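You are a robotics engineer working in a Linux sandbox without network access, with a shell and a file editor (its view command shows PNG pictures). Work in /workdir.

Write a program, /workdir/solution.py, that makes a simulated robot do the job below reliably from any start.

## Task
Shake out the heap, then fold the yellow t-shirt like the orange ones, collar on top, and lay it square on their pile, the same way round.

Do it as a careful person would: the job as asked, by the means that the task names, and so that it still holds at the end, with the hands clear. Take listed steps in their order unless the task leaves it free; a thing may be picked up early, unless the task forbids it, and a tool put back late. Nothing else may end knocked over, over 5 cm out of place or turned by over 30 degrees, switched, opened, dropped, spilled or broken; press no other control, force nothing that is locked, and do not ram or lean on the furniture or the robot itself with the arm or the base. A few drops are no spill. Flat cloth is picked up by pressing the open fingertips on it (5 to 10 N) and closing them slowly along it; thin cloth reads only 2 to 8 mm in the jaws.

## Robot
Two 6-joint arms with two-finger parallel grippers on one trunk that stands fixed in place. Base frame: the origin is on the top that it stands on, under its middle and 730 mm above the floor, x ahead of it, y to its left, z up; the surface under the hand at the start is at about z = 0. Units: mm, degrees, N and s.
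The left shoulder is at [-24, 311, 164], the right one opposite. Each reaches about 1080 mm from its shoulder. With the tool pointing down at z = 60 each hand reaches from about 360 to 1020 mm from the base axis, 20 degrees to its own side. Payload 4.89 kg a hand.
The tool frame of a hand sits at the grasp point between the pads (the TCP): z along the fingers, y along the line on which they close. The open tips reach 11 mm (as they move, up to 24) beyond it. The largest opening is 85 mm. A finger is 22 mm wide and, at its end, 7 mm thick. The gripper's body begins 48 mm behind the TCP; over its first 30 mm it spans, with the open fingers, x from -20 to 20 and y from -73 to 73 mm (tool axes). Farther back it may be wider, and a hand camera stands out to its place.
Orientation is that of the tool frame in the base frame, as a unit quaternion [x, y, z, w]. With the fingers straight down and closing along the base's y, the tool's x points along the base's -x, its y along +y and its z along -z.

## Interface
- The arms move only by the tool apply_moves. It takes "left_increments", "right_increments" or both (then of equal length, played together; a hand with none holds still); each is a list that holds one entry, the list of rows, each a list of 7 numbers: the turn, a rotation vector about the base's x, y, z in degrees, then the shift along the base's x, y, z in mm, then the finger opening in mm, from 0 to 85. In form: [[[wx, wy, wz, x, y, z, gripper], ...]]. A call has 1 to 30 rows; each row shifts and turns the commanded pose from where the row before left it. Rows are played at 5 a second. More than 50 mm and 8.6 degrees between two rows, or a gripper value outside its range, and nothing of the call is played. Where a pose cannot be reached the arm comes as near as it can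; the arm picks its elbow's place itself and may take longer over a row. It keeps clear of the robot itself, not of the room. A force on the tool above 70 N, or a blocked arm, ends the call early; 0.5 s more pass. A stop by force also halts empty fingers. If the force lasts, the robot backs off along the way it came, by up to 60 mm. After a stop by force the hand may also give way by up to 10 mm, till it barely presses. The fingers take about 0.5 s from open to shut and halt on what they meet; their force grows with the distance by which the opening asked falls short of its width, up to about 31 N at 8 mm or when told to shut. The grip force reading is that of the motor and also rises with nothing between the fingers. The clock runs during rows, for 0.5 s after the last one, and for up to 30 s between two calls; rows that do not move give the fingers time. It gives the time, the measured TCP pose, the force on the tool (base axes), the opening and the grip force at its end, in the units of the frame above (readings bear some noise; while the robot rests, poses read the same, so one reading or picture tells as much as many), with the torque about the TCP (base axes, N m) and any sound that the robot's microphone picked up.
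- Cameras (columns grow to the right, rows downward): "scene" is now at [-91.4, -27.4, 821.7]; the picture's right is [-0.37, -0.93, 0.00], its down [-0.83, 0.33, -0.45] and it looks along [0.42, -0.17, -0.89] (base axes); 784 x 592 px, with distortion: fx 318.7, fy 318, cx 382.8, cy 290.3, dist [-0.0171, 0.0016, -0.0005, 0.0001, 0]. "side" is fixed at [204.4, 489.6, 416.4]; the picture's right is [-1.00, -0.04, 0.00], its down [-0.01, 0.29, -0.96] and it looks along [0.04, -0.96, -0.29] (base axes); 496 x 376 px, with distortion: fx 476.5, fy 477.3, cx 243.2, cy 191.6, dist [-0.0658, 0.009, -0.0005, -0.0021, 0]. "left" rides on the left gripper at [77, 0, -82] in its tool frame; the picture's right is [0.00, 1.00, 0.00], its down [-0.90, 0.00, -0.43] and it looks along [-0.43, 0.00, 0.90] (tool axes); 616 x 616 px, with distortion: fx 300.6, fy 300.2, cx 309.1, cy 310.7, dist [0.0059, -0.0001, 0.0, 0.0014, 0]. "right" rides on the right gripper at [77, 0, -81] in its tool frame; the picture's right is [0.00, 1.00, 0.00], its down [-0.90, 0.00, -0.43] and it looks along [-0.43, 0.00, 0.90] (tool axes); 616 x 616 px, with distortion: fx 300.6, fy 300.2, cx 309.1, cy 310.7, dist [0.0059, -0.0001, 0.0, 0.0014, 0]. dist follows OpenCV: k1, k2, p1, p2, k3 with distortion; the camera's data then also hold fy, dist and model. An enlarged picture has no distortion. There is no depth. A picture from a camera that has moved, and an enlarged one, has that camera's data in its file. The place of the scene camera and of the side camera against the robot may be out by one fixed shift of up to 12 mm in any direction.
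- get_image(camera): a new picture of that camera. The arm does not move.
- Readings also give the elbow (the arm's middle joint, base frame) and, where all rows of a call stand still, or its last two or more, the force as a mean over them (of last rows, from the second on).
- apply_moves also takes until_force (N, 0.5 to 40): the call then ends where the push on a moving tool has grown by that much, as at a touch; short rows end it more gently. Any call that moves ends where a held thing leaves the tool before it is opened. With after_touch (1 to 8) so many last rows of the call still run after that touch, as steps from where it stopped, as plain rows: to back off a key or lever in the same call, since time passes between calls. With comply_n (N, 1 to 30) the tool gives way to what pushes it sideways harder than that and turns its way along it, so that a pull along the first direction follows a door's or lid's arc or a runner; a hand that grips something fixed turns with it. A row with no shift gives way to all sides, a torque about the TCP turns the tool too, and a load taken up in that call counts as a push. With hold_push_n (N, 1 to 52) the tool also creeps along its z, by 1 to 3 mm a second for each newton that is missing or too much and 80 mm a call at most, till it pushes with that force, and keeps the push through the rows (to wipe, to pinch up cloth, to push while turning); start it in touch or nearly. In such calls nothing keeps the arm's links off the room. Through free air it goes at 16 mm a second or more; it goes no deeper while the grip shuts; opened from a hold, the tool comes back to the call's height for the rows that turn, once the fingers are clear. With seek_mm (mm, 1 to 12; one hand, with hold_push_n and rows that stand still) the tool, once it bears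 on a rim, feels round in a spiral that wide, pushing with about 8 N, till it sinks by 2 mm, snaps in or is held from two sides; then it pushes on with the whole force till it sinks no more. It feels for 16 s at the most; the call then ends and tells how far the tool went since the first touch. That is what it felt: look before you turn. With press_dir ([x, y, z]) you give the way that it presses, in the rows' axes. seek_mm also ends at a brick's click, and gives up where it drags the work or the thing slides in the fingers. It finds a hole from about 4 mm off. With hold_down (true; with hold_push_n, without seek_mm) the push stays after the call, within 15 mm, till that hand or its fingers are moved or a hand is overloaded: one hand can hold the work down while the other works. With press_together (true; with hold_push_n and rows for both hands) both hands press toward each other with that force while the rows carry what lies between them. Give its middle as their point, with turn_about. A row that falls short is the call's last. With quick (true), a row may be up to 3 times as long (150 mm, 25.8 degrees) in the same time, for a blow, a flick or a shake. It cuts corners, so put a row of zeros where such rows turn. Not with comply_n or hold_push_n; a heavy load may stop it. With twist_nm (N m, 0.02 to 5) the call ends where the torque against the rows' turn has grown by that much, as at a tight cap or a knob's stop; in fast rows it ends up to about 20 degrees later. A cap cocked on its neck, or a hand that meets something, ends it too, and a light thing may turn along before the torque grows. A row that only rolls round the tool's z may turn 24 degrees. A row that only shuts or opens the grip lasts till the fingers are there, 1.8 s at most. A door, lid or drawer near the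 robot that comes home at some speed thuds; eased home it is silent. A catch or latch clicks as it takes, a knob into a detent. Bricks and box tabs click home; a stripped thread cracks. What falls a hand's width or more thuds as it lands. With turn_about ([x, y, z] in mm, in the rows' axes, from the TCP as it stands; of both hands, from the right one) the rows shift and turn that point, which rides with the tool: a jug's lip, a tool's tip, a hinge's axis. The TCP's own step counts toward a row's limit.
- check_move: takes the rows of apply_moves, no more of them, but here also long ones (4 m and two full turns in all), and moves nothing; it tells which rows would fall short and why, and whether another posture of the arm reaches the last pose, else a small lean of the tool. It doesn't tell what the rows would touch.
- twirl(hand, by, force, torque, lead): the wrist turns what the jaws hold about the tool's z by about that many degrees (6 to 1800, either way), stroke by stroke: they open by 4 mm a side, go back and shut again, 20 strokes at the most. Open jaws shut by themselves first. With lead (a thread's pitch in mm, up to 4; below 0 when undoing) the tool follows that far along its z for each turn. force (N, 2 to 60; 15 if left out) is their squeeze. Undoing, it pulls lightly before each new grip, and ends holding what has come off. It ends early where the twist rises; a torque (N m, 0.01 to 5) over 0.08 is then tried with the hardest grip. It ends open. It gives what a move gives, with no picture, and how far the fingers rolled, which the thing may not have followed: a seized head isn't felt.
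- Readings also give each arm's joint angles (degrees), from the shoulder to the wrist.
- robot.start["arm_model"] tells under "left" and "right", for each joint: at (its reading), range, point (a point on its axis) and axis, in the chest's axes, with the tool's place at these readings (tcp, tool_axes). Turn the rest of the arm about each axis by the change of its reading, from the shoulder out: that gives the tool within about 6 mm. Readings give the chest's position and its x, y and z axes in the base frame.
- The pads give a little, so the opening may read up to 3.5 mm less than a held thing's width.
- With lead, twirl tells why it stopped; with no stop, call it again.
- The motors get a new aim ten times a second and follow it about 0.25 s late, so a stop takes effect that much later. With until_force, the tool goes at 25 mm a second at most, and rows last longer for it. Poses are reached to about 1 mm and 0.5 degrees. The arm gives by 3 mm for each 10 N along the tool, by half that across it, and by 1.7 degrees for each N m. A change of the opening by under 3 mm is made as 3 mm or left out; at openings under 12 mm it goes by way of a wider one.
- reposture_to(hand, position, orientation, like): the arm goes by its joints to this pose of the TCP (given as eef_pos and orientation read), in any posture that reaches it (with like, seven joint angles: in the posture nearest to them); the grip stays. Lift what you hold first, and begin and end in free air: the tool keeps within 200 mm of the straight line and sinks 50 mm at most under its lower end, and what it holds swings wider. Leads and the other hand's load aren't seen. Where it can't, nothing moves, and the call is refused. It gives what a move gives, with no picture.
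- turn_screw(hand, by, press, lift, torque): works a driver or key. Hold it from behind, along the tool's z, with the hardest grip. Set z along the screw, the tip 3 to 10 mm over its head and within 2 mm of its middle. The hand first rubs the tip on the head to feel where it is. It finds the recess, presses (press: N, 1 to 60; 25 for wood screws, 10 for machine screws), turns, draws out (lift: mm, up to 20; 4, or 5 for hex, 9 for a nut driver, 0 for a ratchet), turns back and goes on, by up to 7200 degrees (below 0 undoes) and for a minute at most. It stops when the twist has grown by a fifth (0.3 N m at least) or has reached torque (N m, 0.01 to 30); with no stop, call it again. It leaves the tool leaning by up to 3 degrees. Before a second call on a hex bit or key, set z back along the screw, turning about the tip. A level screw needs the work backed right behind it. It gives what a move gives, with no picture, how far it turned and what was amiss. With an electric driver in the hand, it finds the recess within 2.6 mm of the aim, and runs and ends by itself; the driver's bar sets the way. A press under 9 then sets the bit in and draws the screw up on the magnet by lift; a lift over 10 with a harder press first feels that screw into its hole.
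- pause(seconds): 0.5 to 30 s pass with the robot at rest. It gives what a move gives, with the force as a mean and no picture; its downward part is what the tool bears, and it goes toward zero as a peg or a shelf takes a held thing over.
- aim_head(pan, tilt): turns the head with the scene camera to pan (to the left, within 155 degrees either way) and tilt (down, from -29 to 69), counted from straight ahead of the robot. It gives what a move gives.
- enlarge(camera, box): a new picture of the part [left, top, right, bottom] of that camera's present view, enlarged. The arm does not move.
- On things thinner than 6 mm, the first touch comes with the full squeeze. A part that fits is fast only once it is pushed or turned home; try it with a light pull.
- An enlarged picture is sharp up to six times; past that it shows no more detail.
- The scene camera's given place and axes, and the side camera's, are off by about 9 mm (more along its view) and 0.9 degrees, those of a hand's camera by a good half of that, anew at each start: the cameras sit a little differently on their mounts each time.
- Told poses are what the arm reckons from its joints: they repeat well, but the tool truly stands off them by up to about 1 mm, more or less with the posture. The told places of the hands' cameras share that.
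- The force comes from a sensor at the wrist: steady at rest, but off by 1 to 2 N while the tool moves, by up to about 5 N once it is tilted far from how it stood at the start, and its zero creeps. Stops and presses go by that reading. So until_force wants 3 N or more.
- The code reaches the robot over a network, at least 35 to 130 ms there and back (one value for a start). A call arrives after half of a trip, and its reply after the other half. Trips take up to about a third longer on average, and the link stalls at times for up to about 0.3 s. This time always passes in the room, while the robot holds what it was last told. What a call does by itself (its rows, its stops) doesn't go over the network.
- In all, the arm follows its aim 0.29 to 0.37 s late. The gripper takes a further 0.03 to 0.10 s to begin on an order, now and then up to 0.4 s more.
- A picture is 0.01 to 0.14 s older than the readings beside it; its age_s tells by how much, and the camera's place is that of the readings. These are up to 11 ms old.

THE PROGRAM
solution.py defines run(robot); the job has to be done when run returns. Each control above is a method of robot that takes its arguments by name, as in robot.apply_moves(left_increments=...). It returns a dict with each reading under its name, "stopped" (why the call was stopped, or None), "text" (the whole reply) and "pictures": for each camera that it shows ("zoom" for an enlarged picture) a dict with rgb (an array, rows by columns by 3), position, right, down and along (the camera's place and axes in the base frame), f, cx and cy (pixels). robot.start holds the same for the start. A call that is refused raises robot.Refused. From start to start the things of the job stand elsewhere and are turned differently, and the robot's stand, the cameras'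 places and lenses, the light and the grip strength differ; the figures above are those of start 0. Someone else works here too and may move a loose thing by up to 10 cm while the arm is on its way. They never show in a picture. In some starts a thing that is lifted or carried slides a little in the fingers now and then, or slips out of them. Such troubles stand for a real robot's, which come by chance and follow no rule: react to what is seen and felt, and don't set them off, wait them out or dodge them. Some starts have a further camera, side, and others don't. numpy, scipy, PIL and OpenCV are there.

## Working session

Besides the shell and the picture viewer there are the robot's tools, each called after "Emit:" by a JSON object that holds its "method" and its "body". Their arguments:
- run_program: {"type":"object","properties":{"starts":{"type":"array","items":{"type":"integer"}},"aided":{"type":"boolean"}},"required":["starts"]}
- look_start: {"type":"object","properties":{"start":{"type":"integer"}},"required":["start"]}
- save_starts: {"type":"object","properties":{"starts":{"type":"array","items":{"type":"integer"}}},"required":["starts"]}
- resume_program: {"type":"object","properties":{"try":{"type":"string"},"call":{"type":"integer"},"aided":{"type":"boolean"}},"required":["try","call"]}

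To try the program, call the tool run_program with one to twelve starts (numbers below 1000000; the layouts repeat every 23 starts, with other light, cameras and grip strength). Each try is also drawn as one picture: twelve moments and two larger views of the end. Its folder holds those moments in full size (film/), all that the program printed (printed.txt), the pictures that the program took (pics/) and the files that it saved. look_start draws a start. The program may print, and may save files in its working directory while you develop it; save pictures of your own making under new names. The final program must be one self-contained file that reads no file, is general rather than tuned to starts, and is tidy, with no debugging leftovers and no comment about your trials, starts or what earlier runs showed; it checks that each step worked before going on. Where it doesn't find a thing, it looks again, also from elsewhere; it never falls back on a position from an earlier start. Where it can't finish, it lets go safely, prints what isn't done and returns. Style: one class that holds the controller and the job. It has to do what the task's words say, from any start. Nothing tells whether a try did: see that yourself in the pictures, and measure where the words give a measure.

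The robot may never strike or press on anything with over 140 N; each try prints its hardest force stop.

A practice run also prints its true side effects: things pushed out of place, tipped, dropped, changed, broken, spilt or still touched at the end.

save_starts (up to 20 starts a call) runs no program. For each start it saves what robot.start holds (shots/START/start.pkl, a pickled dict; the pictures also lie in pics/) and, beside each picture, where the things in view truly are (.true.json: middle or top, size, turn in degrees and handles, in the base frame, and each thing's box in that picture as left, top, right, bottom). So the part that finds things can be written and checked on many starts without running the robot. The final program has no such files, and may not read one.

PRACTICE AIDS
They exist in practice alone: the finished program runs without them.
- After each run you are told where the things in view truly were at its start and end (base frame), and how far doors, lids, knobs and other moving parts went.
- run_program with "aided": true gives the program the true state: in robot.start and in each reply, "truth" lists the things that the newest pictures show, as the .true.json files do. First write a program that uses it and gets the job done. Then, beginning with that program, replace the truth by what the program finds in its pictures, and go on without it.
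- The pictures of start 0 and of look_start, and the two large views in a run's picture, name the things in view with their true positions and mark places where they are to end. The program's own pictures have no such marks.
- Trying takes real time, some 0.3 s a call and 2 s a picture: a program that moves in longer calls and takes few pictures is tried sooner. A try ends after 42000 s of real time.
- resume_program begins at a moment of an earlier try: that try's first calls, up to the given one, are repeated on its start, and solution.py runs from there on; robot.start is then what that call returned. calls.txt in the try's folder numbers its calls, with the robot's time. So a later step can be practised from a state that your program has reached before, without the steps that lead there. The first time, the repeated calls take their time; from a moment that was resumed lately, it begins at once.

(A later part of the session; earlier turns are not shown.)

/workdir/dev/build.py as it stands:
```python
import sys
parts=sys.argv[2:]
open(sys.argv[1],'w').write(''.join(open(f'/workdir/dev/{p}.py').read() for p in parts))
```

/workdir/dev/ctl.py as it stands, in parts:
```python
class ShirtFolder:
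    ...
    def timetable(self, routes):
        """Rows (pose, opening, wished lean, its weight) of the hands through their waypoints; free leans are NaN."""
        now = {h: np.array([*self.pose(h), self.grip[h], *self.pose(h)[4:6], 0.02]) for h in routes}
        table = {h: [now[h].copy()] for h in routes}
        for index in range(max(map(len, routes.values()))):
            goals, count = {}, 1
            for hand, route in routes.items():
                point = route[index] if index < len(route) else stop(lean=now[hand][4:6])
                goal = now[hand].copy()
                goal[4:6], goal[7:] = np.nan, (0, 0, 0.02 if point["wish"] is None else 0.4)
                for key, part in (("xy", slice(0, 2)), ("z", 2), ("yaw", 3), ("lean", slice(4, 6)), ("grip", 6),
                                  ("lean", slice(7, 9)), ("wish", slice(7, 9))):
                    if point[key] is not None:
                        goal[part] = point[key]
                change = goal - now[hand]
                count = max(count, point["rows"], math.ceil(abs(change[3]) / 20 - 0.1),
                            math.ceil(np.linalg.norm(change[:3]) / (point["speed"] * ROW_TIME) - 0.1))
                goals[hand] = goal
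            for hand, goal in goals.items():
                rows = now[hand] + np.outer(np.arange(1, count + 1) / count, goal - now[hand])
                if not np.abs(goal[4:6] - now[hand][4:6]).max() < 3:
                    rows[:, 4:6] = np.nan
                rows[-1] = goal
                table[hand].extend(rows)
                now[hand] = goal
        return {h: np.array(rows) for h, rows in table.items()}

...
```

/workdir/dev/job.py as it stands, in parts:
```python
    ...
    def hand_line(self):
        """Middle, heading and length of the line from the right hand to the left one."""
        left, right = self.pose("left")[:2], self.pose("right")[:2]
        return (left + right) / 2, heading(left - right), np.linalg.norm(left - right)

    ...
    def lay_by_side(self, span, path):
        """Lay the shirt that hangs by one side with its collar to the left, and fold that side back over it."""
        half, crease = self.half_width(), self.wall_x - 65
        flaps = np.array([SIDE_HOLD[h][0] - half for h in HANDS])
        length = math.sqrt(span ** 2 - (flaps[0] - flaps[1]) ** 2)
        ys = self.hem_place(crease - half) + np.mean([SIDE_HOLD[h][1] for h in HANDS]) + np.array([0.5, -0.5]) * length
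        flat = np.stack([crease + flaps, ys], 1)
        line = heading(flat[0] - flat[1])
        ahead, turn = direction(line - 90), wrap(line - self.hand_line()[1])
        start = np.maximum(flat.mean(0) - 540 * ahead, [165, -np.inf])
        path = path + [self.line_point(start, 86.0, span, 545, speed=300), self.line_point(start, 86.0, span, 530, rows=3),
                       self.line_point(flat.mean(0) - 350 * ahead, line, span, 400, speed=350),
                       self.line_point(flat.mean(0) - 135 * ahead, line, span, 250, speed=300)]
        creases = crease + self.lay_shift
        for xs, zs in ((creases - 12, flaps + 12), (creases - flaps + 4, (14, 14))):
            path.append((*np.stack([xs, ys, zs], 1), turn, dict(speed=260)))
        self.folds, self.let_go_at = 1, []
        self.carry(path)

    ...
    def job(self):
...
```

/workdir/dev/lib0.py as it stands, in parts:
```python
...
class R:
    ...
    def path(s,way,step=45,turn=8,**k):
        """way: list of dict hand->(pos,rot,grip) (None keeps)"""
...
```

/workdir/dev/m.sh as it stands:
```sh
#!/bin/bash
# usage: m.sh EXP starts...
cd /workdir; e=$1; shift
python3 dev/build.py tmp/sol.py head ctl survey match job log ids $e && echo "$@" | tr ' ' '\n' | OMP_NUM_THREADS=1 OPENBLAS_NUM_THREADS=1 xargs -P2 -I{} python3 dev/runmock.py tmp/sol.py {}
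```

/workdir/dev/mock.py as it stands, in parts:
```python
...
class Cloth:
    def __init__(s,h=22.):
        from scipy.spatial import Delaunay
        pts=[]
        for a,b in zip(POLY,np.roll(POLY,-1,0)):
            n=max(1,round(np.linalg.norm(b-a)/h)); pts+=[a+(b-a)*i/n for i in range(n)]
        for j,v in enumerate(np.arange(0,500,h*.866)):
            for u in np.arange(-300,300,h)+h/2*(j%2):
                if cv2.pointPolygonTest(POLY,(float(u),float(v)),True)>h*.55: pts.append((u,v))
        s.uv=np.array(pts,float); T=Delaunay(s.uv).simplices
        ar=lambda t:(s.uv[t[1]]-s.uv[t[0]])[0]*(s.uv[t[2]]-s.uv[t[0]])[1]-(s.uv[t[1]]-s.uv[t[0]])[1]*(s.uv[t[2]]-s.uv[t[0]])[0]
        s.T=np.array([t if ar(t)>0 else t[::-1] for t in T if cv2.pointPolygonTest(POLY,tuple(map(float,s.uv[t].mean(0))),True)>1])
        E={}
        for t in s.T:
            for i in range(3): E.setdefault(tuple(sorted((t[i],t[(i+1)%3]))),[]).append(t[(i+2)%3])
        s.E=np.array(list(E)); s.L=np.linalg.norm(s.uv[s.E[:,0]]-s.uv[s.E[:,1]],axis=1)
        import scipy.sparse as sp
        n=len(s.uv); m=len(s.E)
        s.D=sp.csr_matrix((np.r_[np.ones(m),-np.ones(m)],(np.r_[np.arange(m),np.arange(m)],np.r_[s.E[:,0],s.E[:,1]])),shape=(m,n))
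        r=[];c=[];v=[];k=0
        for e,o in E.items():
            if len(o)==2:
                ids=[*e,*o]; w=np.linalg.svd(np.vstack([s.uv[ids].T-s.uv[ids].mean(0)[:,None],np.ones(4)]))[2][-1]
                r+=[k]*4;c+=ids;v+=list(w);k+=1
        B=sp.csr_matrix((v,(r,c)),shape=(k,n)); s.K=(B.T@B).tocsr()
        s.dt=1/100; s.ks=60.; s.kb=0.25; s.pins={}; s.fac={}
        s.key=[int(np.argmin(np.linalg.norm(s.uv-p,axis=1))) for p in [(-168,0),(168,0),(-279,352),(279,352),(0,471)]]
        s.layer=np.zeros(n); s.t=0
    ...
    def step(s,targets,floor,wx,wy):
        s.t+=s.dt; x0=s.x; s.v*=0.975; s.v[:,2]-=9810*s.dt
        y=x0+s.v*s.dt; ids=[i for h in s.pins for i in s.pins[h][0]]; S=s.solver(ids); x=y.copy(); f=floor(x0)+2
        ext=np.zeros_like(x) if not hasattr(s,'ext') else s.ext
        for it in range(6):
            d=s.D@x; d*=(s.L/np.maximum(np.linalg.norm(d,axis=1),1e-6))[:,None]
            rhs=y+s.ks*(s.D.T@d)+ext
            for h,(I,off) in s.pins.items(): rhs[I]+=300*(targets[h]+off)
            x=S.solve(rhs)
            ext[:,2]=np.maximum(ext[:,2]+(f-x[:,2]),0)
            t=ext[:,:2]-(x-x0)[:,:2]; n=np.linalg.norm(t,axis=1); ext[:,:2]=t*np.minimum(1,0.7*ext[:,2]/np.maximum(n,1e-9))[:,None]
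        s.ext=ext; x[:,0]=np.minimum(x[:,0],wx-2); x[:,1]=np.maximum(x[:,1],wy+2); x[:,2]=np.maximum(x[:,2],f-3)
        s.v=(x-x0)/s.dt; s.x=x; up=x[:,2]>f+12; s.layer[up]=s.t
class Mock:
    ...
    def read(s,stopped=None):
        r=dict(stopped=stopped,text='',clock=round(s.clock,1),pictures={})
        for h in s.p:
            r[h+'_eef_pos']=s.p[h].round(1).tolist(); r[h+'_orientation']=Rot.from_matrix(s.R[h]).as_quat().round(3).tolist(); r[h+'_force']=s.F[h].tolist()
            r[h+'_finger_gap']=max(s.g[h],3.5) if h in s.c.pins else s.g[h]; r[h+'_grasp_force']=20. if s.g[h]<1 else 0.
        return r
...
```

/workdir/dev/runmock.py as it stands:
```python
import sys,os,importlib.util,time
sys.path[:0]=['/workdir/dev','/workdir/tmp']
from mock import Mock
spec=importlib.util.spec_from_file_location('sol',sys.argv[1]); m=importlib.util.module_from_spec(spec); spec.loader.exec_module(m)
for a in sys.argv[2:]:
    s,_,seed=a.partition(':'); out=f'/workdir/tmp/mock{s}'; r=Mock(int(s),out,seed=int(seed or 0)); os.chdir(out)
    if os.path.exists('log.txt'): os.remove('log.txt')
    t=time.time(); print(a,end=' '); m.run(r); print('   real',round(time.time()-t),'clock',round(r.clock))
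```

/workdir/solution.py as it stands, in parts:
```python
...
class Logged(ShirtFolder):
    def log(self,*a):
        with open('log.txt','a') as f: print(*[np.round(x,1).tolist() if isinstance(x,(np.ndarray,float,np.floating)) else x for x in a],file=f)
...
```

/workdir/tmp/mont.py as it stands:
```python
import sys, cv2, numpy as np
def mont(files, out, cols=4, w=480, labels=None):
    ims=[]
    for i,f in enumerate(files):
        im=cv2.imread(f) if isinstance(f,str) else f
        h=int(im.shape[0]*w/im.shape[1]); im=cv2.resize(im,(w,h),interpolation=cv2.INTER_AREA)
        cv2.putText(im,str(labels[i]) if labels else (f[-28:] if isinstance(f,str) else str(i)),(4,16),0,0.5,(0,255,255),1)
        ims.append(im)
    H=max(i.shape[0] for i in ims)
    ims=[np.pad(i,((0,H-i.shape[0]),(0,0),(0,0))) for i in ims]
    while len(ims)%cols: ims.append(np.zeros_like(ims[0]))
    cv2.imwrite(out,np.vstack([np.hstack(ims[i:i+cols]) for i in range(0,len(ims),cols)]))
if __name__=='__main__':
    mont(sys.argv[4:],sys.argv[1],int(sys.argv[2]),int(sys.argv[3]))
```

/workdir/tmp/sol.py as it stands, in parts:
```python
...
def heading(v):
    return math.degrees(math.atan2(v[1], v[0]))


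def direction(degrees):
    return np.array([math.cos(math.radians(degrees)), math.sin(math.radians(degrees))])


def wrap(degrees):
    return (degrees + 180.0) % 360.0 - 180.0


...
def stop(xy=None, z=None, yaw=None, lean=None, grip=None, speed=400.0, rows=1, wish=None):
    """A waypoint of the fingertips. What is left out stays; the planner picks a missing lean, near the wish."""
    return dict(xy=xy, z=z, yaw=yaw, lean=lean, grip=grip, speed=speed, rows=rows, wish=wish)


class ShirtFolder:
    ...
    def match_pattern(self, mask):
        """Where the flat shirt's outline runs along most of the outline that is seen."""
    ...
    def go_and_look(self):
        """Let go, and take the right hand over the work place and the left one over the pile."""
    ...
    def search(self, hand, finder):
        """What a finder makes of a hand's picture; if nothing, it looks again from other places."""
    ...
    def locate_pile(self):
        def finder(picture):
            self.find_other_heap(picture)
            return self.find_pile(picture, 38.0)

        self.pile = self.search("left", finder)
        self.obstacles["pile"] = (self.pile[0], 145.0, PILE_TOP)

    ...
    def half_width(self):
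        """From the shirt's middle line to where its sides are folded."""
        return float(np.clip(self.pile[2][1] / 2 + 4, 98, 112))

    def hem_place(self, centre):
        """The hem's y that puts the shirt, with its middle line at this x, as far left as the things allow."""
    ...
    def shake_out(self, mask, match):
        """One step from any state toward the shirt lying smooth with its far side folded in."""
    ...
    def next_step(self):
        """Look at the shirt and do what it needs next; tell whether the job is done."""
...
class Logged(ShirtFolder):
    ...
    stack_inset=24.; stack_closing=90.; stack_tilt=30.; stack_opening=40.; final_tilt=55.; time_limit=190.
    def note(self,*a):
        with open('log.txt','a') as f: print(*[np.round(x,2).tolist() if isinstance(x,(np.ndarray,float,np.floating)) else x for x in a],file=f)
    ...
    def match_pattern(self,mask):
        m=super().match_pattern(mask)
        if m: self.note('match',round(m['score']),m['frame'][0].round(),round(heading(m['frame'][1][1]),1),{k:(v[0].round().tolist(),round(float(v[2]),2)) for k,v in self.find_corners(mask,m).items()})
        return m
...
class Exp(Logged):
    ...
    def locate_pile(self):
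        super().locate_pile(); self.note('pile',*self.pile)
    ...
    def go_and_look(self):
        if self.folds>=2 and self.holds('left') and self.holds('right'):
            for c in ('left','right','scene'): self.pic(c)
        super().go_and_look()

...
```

```bash
cd /workdir; python3 - <<'E'
p='dev/ctl.py'; s=open(p).read()
s=s.replace("point = route[index] if index < len(route) else stop(lean=now[hand][4:6])","point = route[index] if index < len(route) else stop(lean=None if np.isnan(now[hand][4]) else now[hand][4:6])")
open(p,'w').write(s)
E
cat > tmp/mv.py <<'E'
import sys,glob; sys.path[:0]=['tmp']
from mont import mont
import cv2
n=int(sys.argv[1]); ims=[];lab=[]
for s in sys.argv[2:]:
    F=sorted(glob.glob(f'tmp/mock{s}/*_right.png'))[:n]
    I=[cv2.imread(f)[120:560] for f in F]; L=[s+' '+f[-13:-10] for f in F]
    while len(I)<n: I.append(I[0]*0); L.append('')
    ims+=I; lab+=L
mont(ims,'tmp/m1.png',min(n,8),1900//min(n,8),lab)
E
dev/m.sh e4 0 5 9 13; python3 tmp/mv.py 8 0 5 9 13; for s in 0 5 9 13; do grep -E '^(==|TROU|side|box|span|pair|trail|      tight|Trace)' tmp/mock$s/log.txt | cut -c1-120 | head -32; done
```

```text
0 done 0 198.5
   real 27 clock 199
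5 done 0 202.0
   real 28 clock 202
9 done 1 209.9
   real 27 clock 210
13 done 0 199.5
   real 27 clock 200
pair None
== take_by_ends 2.1
trailing [470.0, -74.0] [-0.58, 0.82] 455.28
span 474.08
== lay_flat 20.8
pair None
== take_by_ends 27.2
trailing [558.0, -6.0] [0.36, 0.93] 523.6
span 511.85
== lay_flat 46.8
pair ('sleeve', 'hem')
span 357.16
== lay_by_side 61.1
side fold 156.92 -10.3 19.41 [17.57, 50.84] 0 1.0 1393
pair None
== take_by_ends 70.8
trailing [458.0, -64.0] [-0.15, 0.99] 466.58
span 463.2
== lay_flat 89.3
pair None
== take_by_ends 95.9
trailing [364.0, -240.0] [-0.1, 0.99] 322.81
trailing [520.0, -54.0] [0.35, 0.94] 473.58
TROUBLE the left hand holds no cloth
== set_down 125.8
pair None
== take_by_ends 128.3
trailing [530.0, -46.0] [0.16, 0.99] 481.95
span 482.31
== lay_flat 147.0
pair ('sleeve', 'hem')
span 357.72
pair None
== take_by_ends 2.3
trailing [644.0, -82.0] [0.37, 0.93] 468.61
span 481.3
== lay_flat 21.9
pair ('sleeve', 'hem')
span 339.49
== lay_by_side 37.2
side fold 84.25 3.29 46.8 [-7.97, -18.61] 0 0.64 0
pair None
== take_by_ends 46.9
trailing [602.0, -30.0] [0.07, 1.0] 509.29
span 507.7
== lay_flat 65.6
pair ('sleeve', 'hem')
span 337.21
== lay_by_side 79.7
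side fold 96.97 6.72 7.19 [16.66, -5.04] 0 0.95 0
pair None
== take_by_ends 89.2
trailing [532.0, -84.0] [0.77, 0.64] 447.26
span 489.16
== lay_flat 109.2
pair ('sleeve', 'hem')
span 355.25
== lay_by_side 122.7
pair None
== take_by_ends 132.2
trailing [564.0, -14.0] [-0.05, 1.0] 519.62
span 520.2
== lay_flat 151.1
pair ('sleeve', 'hem')
pair None
== take_by_ends 2.3
trailing [472.0, -60.0] [-0.35, 0.94] 480.95
span 489.73
== lay_flat 21.2
pair ('sleeve', 'sleeve')
span 521.79
== lay_flat 36.1
pair ('sleeve', 'hem')
span 346.19
== lay_by_side 49.8
side fold 94.36 -0.27 10.89 [-10.18, -9.32] 0.81 0.0 471
pair ('sleeve', 'hem')
span 350.91
== lay_by_side 66.2
side fold 49.89 10.5 51.82 [-17.18, -51.09] 0 0.49 0
pair None
== take_by_ends 74.2
trailing [542.0, -50.0] [0.08, 1.0] 491.11
span 509.93
== lay_flat 93.7
pair ('sleeve', 'hem')
      tight left -14 row 7 of 10 [565.0, -527.0, 110.0, -72.0, 12.0, -38.0, 40.0]
      tight left -14 row 7 of 10 [565.0, -527.0, 110.0, -72.0, 12.0, -38.0, 40.0]
      tight left -14 row 7 of 10 [565.0, -527.0, 110.0, -72.0, 12.0, -38.0, 40.0]
TROUBLE no free way for the left arm
== set_down 102.0
pair ('sleeve', 'sleeve')
span 532.04
== lay_flat 111.7
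pair ('sleeve', 'hem')
span 329.63
pair None
== take_by_ends 2.3
trailing [396.0, -6.0] [-0.42, 0.91] 483.81
span 498.89
== lay_flat 21.4
pair None
== take_by_ends 27.8
trailing [382.0, 30.0] [-0.15, 0.99] 521.47
span 521.05
== lay_flat 46.7
pair None
== take_by_ends 53.3
trailing [436.0, 22.0] [-0.08, 1.0] 508.47
span 494.71
== lay_flat 72.9
pair None
== take_by_ends 79.5
trailing [386.0, 38.0] [-0.39, 0.92] 528.82
span 515.47
== lay_flat 98.6
pair ('sleeve', 'hem')
span 297.9
== lay_by_side 112.9
side fold 114.87 -8.53 18.05 [-18.37, 9.17] 0 0.74 0
pair None
== take_by_ends 122.4
trailing [522.0, 22.0] [0.46, 0.89] 512.27
span 504.31
== lay_flat 141.8
pair None
== take_by_ends 148.2
trailing [474.0, 24.0] [0.05, 1.0] 510.38
```

View /workdir/tmp/m1.png

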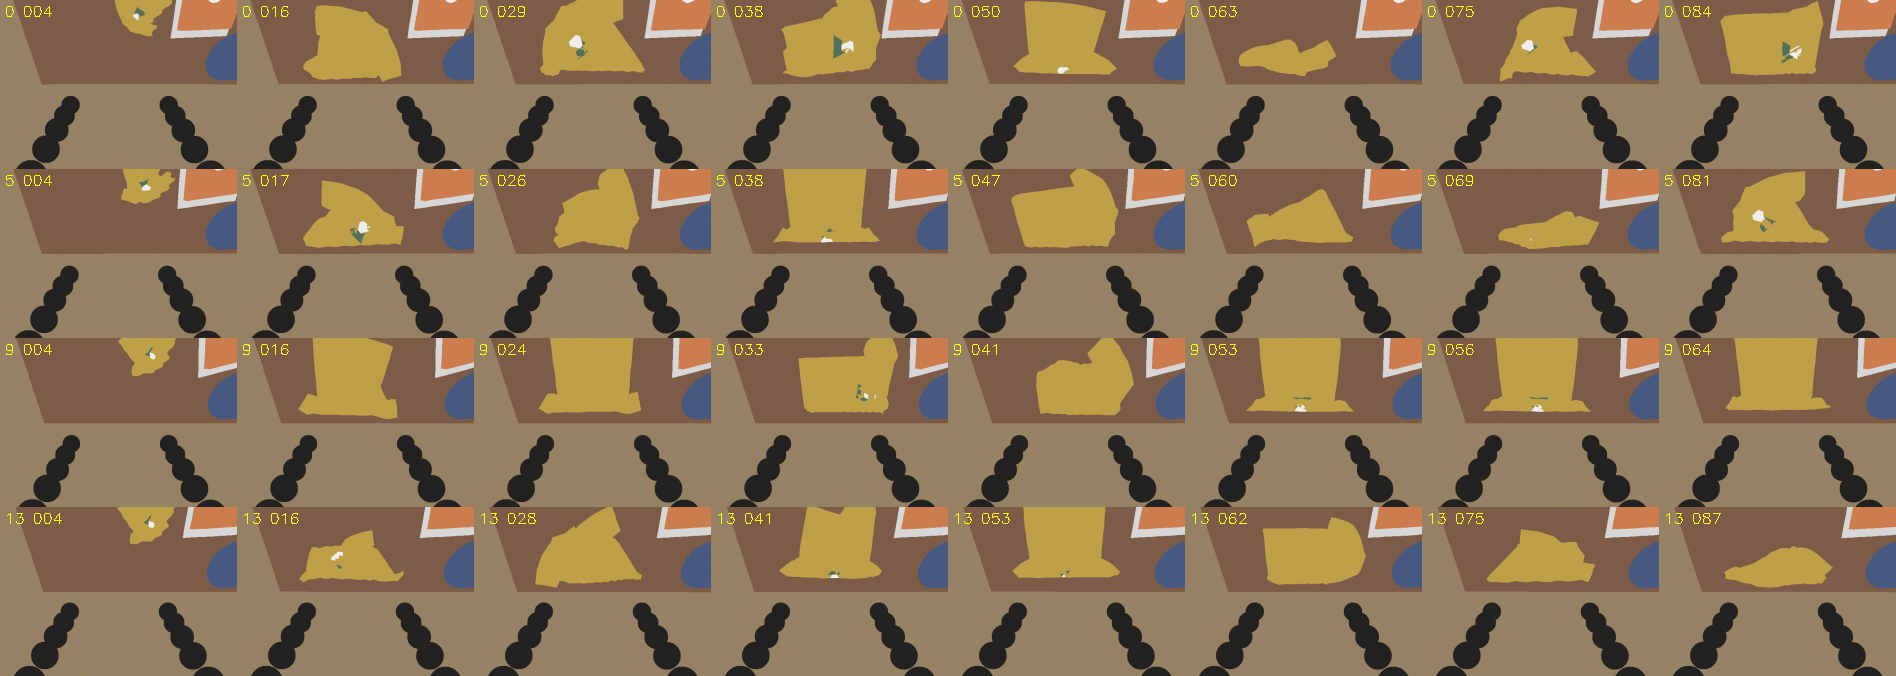

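```bash
cd /workdir; python3 - <<'E'
p='dev/mock.py'; s=open(p).read()
s=s.replace("0.7*ext[:,2]","s.mu*ext[:,2]").replace("s.v*=0.975","s.v*=s.damp").replace("s.dt=1/100;","s.mu=0.7; s.damp=0.975; s.dt=1/100;")
open(p,'w').write(s)
E
cat > tmp/side.py <<'E'
import sys,os,importlib.util,time,itertools; sys.path[:0]=['/workdir/dev','/workdir/tmp']
import numpy as np, cv2
from mock import Mock; from mont import mont
spec=importlib.util.spec_from_file_location('sol','/workdir/tmp/sol.py'); m=importlib.util.module_from_spec(spec); spec.loader.exec_module(m)
os.chdir('/workdir/tmp')
def draw(r,label=''):
    c=r.c; im=np.full((330,400,3),60,np.uint8); P=(np.c_[150-c.x[:,1],660-c.x[:,0]]/2*8).astype(np.int32)
    X=c.x[c.T]; up=np.cross(X[:,1]-X[:,0],X[:,2]-X[:,0])[:,2]>0
    for t in np.argsort(c.layer[c.T].mean(1)+X[:,:,2].mean(1)*1e-3):
        cv2.fillConvexPoly(im,P[c.T[t]],(60,170,200) if not up[t] else (170,140,60),shift=3); cv2.polylines(im,[P[c.T[t]]],True,(40,90,110),1,shift=3)
    cv2.line(im,(0,int((660-r.wx)/2)),(400,int((660-r.wx)/2)),(255,255,255),1)
    return im
def flat(r,x0=480,y0=-490,kb=.25,mu=.7,damp=.975,fold=103):
    c=r.c; c.kb=kb; c.mu=mu; c.damp=damp; u,v=c.uv.T; u=-u
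    c.x=np.c_[x0+np.where(u>fold,2*fold-u,u),y0+v,np.where(u>fold,8.,2.)]; c.v*=0
def trial(start,kb,mu,damp,**var):
    r=Mock(start); flat(r,r.wx-170,r.wy+170,kb,mu,damp); f=m.Exp(r); f.note=lambda *a:None; f.wall_x,f.wall_y=r.wx,r.wy
    for k,v in var.items(): setattr(f,k,v)
    f.go_and_look(); f.locate_pile(); f.folds=1
    mask,motif=f.search('right',f.find_shirt); f.shake_out(mask,f.match_pattern(mask)); f.go_and_look()
    return r,f
if __name__=='__main__':
    ims=[];lab=[]
    for var in eval(sys.argv[2]):
        for kb,mu,damp in [(.25,.7,.975),(1,.7,.975),(3,.7,.975),(1,.4,.975),(1,1.,.99)]:
            try: r,f=trial(int(sys.argv[1]),kb,mu,damp,**var); ims.append(draw(r))
            except m.Trouble as e: print(e); ims.append(np.zeros((330,400,3),np.uint8))
            lab.append(f'{kb} {mu} {list(var.values())}')
    mont(ims,'/workdir/tmp/m1.png',5,380,lab)
E
OMP_NUM_THREADS=1 python3 tmp/side.py 0 "[{}]"
```

```text
(no output)
```

View /workdir/tmp/m1.png

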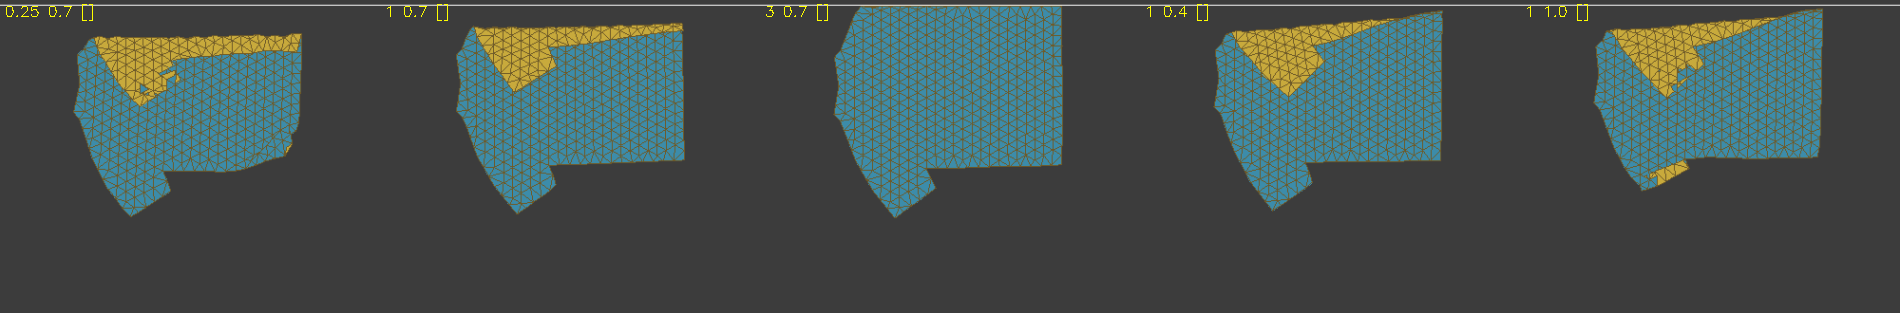

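```bash
cd /workdir; python3 - <<'E'
p='dev/job.py'; s=open(p).read()
a=s.index("        line = heading(flat[0] - flat[1])"); b=s.index("        creases = crease + self.lay_shift")
s=s[:a]+'''        line = heading(flat[0] - flat[1])
        ahead, turn = direction((line - 90) * (1 - self.upright)), wrap(line - self.hand_line()[1])
        lead = (flat - flat.mean(0)) @ ahead
        for back, z, steep, options in self.side_path:
            places = flat - np.outer(back + steep * lead, ahead)
            places[:, 0] = np.maximum(places[:, 0], 150)
            path = path + [(*np.column_stack([places, z + (0.75 + steep / 4) * lead]), turn, options)]
'''+s[b:]
open(p,'w').write(s)
p='dev/log.py'; s=open(p).read()
s=s.replace("    def note(","    upright=0.5; side_path=((540,545,1,dict(speed=300)),(540,530,1,dict(rows=3)),(135,250,0.75,dict(speed=330)))\n    def note(")
open(p,'w').write(s)
p='tmp/side.py'; s=open(p).read()
s=s.replace("[(.25,.7,.975),(1,.7,.975),(3,.7,.975),(1,.4,.975),(1,1.,.99)]","[(.06,.7,.975),(.12,.5,.96),(.25,.7,.975),(.25,1,.96),(.5,.5,.985)]")
open(p,'w').write(s)
E
python3 dev/build.py tmp/sol.py head ctl survey match job log ids e4; OMP_NUM_THREADS=1 python3 tmp/side.py 0 "[dict(upright=u) for u in (0,.4,.7,1.)]"
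```

```text
(no output)
```

View /workdir/tmp/m1.png

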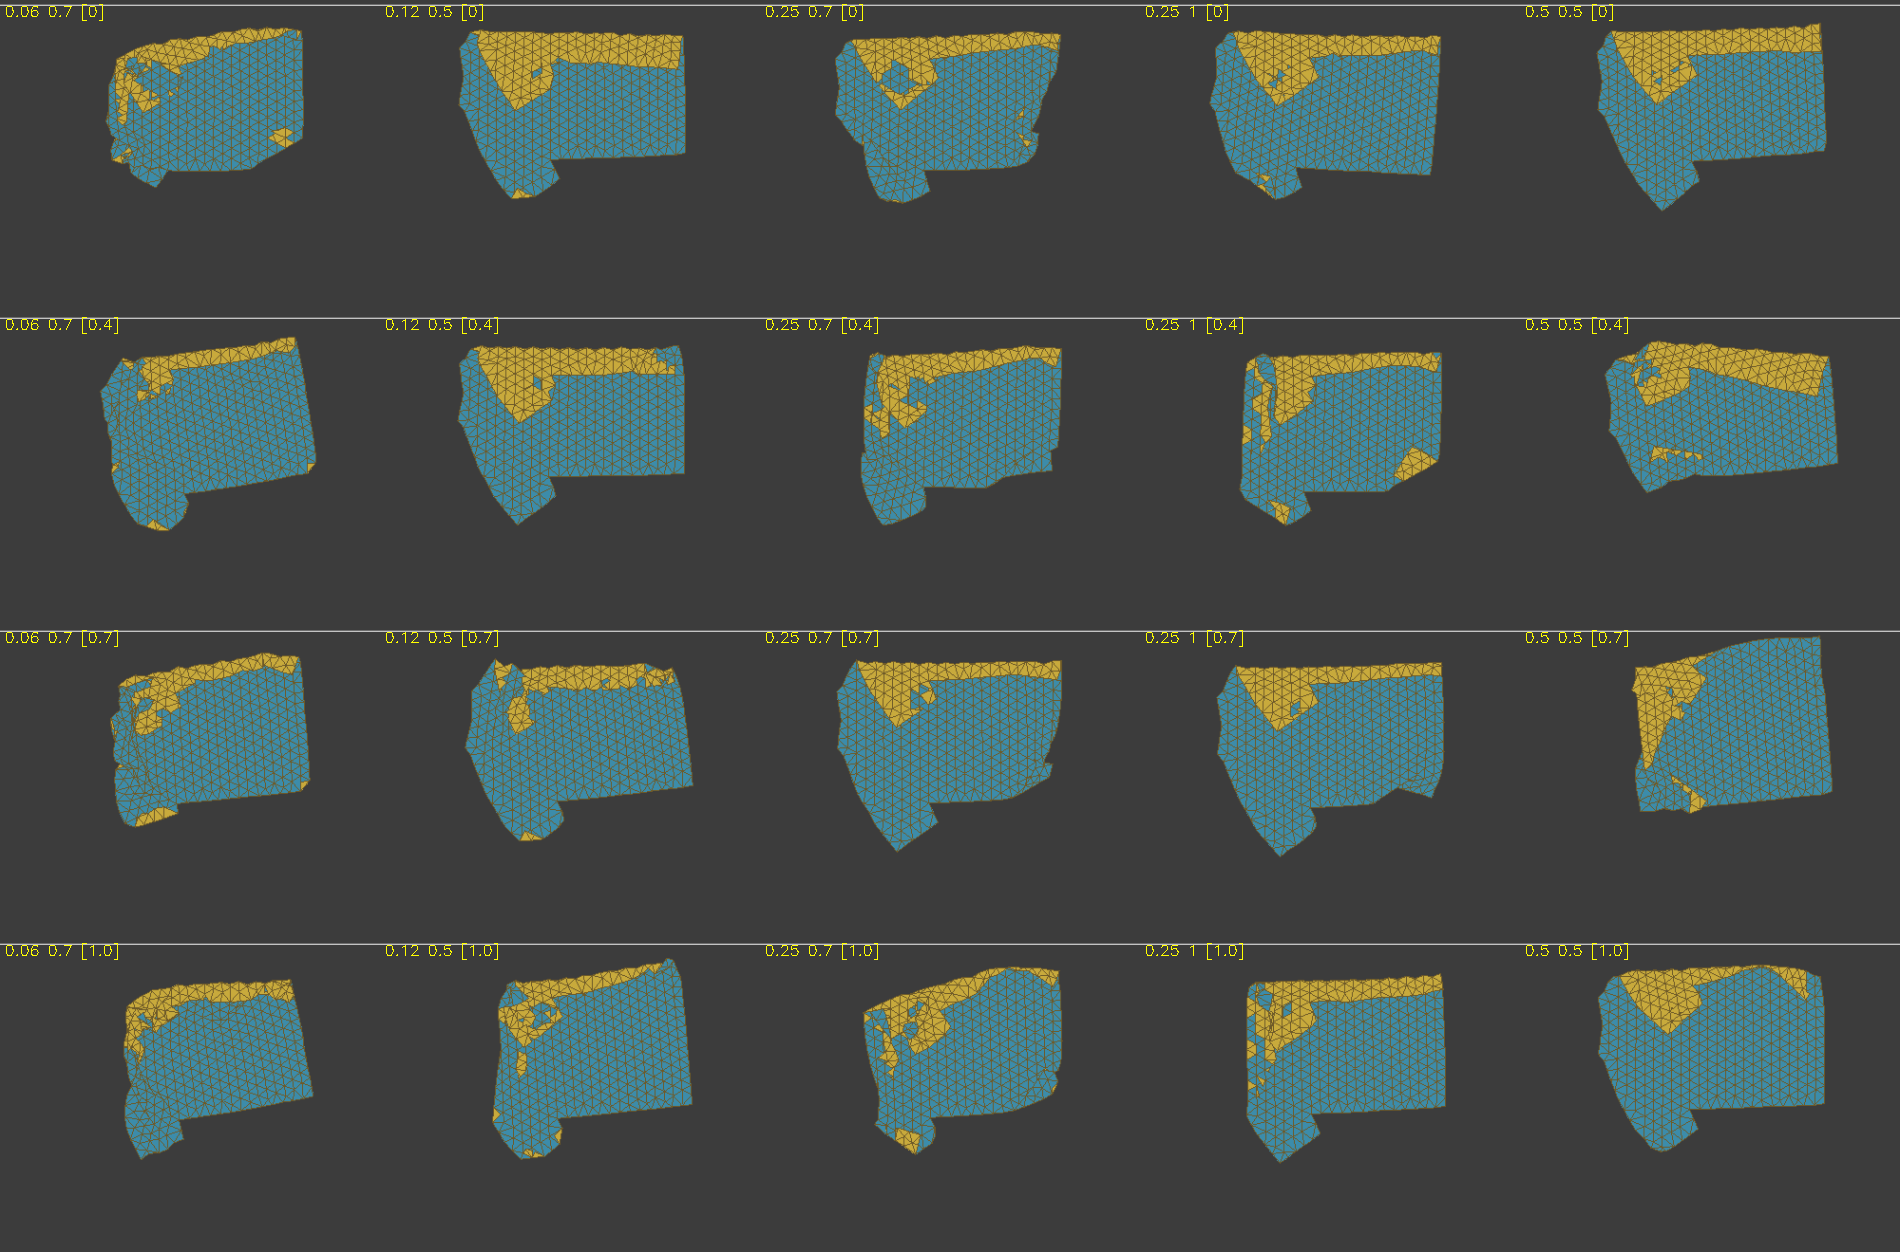

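```bash
cd /workdir; sed -i 's/upright=0.5/upright=0.0/' dev/log.py; cat > tmp/late.py <<'E'
from side import *
import json
def late(start,kb=.12,mu=.7,damp=.965,**var):
    r=Mock(start); f=m.Exp(r); f.wall_x,f.wall_y=r.wx,r.wy; notes=[]
    f.note=lambda *a: notes.append(' '.join(str(np.round(x,1).tolist() if isinstance(x,(np.ndarray,float,np.floating)) else x) for x in a))
    for k,v in var.items(): setattr(f,k,v)
    f.go_and_look(); f.locate_pile(); x0=r.wx-65-f.half_width(); flat(r,x0,f.hem_place(x0),kb,mu,damp,fold=f.half_width()); r.c.uv[:,0]*=1; f.folds=1
    f.find_shirt=lambda p,g=f.find_shirt:(g(p)[0],np.zeros(1))
    ims=[]
    for k in range(3):
        try: f.next_step()
        except m.Trouble as e: notes.append('TROUBLE '+str(e)); break
        f.go_and_look(); ims.append(draw(r,450 if k==2 else 150))
    while len(ims)<3: ims.append(np.zeros((330,400,3),np.uint8))
    print(start,round(r.clock),*[n[:110] for n in notes if n.startswith(('TROU','      tight','box','side fold'))],sep='\n   ')
    return ims,f
if __name__=='__main__':
    ims=[];lab=[]
    for s in sys.argv[2:]:
        for var in eval(sys.argv[1]):
            i,f=late(int(s),**var); ims+=i; lab+=[s]*3
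    json.dump(f.plans,open('/workdir/tmp/plans_late.json','w'))
    mont(ims,'/workdir/tmp/m1.png',6,310,lab)
E
sed -i "s/def draw(r,label=''):/def draw(r,yl=150):/; s/np.c_\[150-c.x/np.c_[yl-c.x/" tmp/side.py
python3 - <<'E'
p='/workdir/tmp/side.py'; s=open(p).read()
s=s.replace("    return im\n","""    px,py,a=r.L['pile']; a=np.radians(a); q=np.array([(115,103),(115,-103),(-115,-103),(-115,103)])@np.array([[np.cos(a),np.sin(a)],[-np.sin(a),np.cos(a)]])+[px,py]
    cv2.polylines(im,[(np.c_[yl-q[:,1],660-q[:,0]]/2).astype(np.int32)],True,(0,100,255),1)
    return im
""",1)
open(p,'w').write(s)
E
python3 dev/build.py tmp/sol.py head ctl survey match job log ids e4; OMP_NUM_THREADS=1 python3 tmp/late.py "[{}]" 0 2 6 9 13 11 22 1
```

```text
0
   13
   side fold 103.2 -0.1 2.5 [-0.7, -0.3] 1.0 1.0 0
         tight right 1 row 2 of 8 [417.0, -465.0, 55.0, -0.0, -40.0, 0.0, 34.0]
   box [502.3, -243.3] 92.5 [465.7, 244.1] [11.0, 13.6]
         tight left -34 row 6 of 9 [606.0, -456.0, 114.0, 92.0, 2.0, -50.0, 40.0]
         tight left -34 row 6 of 9 [606.0, -456.0, 114.0, 92.0, 2.0, -50.0, 40.0]
         tight left -34 row 6 of 9 [606.0, -456.0, 114.0, 92.0, 2.0, -50.0, 40.0]
   TROUBLE no free way for the left arm
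2
   54
   side fold 103.3 -0.2 2.5 [-0.6, -0.1] 1.0 1.0 0
   box [498.4, -291.5] 86.0 [438.2, 247.2] [45.1, 20.5]
   side fold 118.1 -0.6 5.7 [12.6, 14.6] 0 0.6 0
6
   13
   side fold 103.7 -0.1 2.4 [-0.5, -0.2] 1.0 1.0 0
         tight right 4 row 2 of 8 [414.0, -356.0, 55.0, -0.0, -40.0, 0.0, 34.0]
   box [495.6, -138.2] 89.0 [463.6, 254.3] [19.2, 19.9]
         tight left -14 row 6 of 9 [591.0, -356.0, 114.0, 89.0, -1.0, -30.0, 40.0]
         tight left -14 row 6 of 9 [591.0, -356.0, 114.0, 89.0, -1.0, -30.0, 40.0]
         tight left -14 row 6 of 9 [591.0, -356.0, 114.0, 89.0, -1.0, -30.0, 40.0]
   TROUBLE no free way for the left arm
9
   55
   side fold 104.2 -0.2 2.4 [-0.4, 0.4] 1.0 1.0 0
   box [500.6, -128.0] 88.5 [464.4, 257.2] [17.0, 23.0]
   side fold 124.6 -1.2 19.2 [16.8, 20.6] 0 0.7 0
13
   14
   side fold 104.6 -0.1 2.7 [0.7, 1.1] 0.9 1.0 0
   box [446.0, -144.0] 90.0 [456.0, 240.0] [20.0, 20.0]
         tight left -17 row 6 of 9 [538.0, -356.0, 114.0, 90.0, -0.0, -30.0, 40.0]
         tight left -17 row 6 of 9 [538.0, -356.0, 114.0, 90.0, -0.0, -30.0, 40.0]
         tight left -17 row 6 of 9 [538.0, -356.0, 114.0, 90.0, -0.0, -30.0, 40.0]
   TROUBLE no free way for the left arm
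11
   13
   side fold 104.1 -0.2 2.3 [-0.2, 0.5] 1.0 1.0 0
   box [449.8, -157.6] 89.5 [444.9, 255.6] [35.4, 22.8]
         tight left -28 row 5 of 8 [548.0, -365.0, 114.0, 90.0, -0.0, -30.0, 40.0]
         tight left -28 row 5 of 8 [548.0, -365.0, 114.0, 90.0, -0.0, -30.0, 40.0]
         tight left -28 row 5 of 8 [548.0, -365.0, 114.0, 90.0, -0.0, -30.0, 40.0]
   TROUBLE no free way for the left arm
22
   14
   side fold 104.7 -0.0 1.3 [0.8, 0.9] 0.9 1.0 0
   box [497.1, -169.1] 90.5 [465.1, 246.0] [13.1, 16.1]
         tight left -18 row 6 of 9 [594.0, -385.0, 114.0, -90.0, 0.0, -30.0, 40.0]
         tight left -18 row 6 of 9 [594.0, -385.0, 114.0, -90.0, 0.0, -30.0, 40.0]
         tight left -18 row 6 of 9 [594.0, -385.0, 114.0, -90.0, 0.0, -30.0, 40.0]
   TROUBLE no free way for the left arm
1
   14
   side fold 103.9 -0.0 2.4 [0.6, 0.6] 1.0 1.0 0
         tight left -5 row 6 of 8 [68.0, -32.0, 22.0, 84.0, 3.0, 30.0, 40.0]
         tight left -5 row 0 of 9 [68.0, -32.0, 2.0, 84.0, 3.0, 30.0, 0.0]
   box [349.0, -156.4] 93.5 [449.0, 241.3] [24.4, 21.8]
         tight left -38 row 5 of 8 [454.0, -359.0, 114.0, 94.0, 2.0, -40.0, 40.0]
         tight left -38 row 5 of 8 [454.0, -359.0, 114.0, 94.0, 2.0, -40.0, 40.0]
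         tight left -38 row 5 of 8 [454.0, -359.0, 114.0, 94.0, 2.0, -40.0, 40.0]
   TROUBLE no free way for the left arm/workdir/dev/mock.py:147: RuntimeWarning: invalid value encountered in cast
  U=(project(p,c.x)*8).astype(np.int32); ok=((c.x-p['position'])@p['along']>30)[c.T].all(1); m=c.uv[c.T].mean(1)
```

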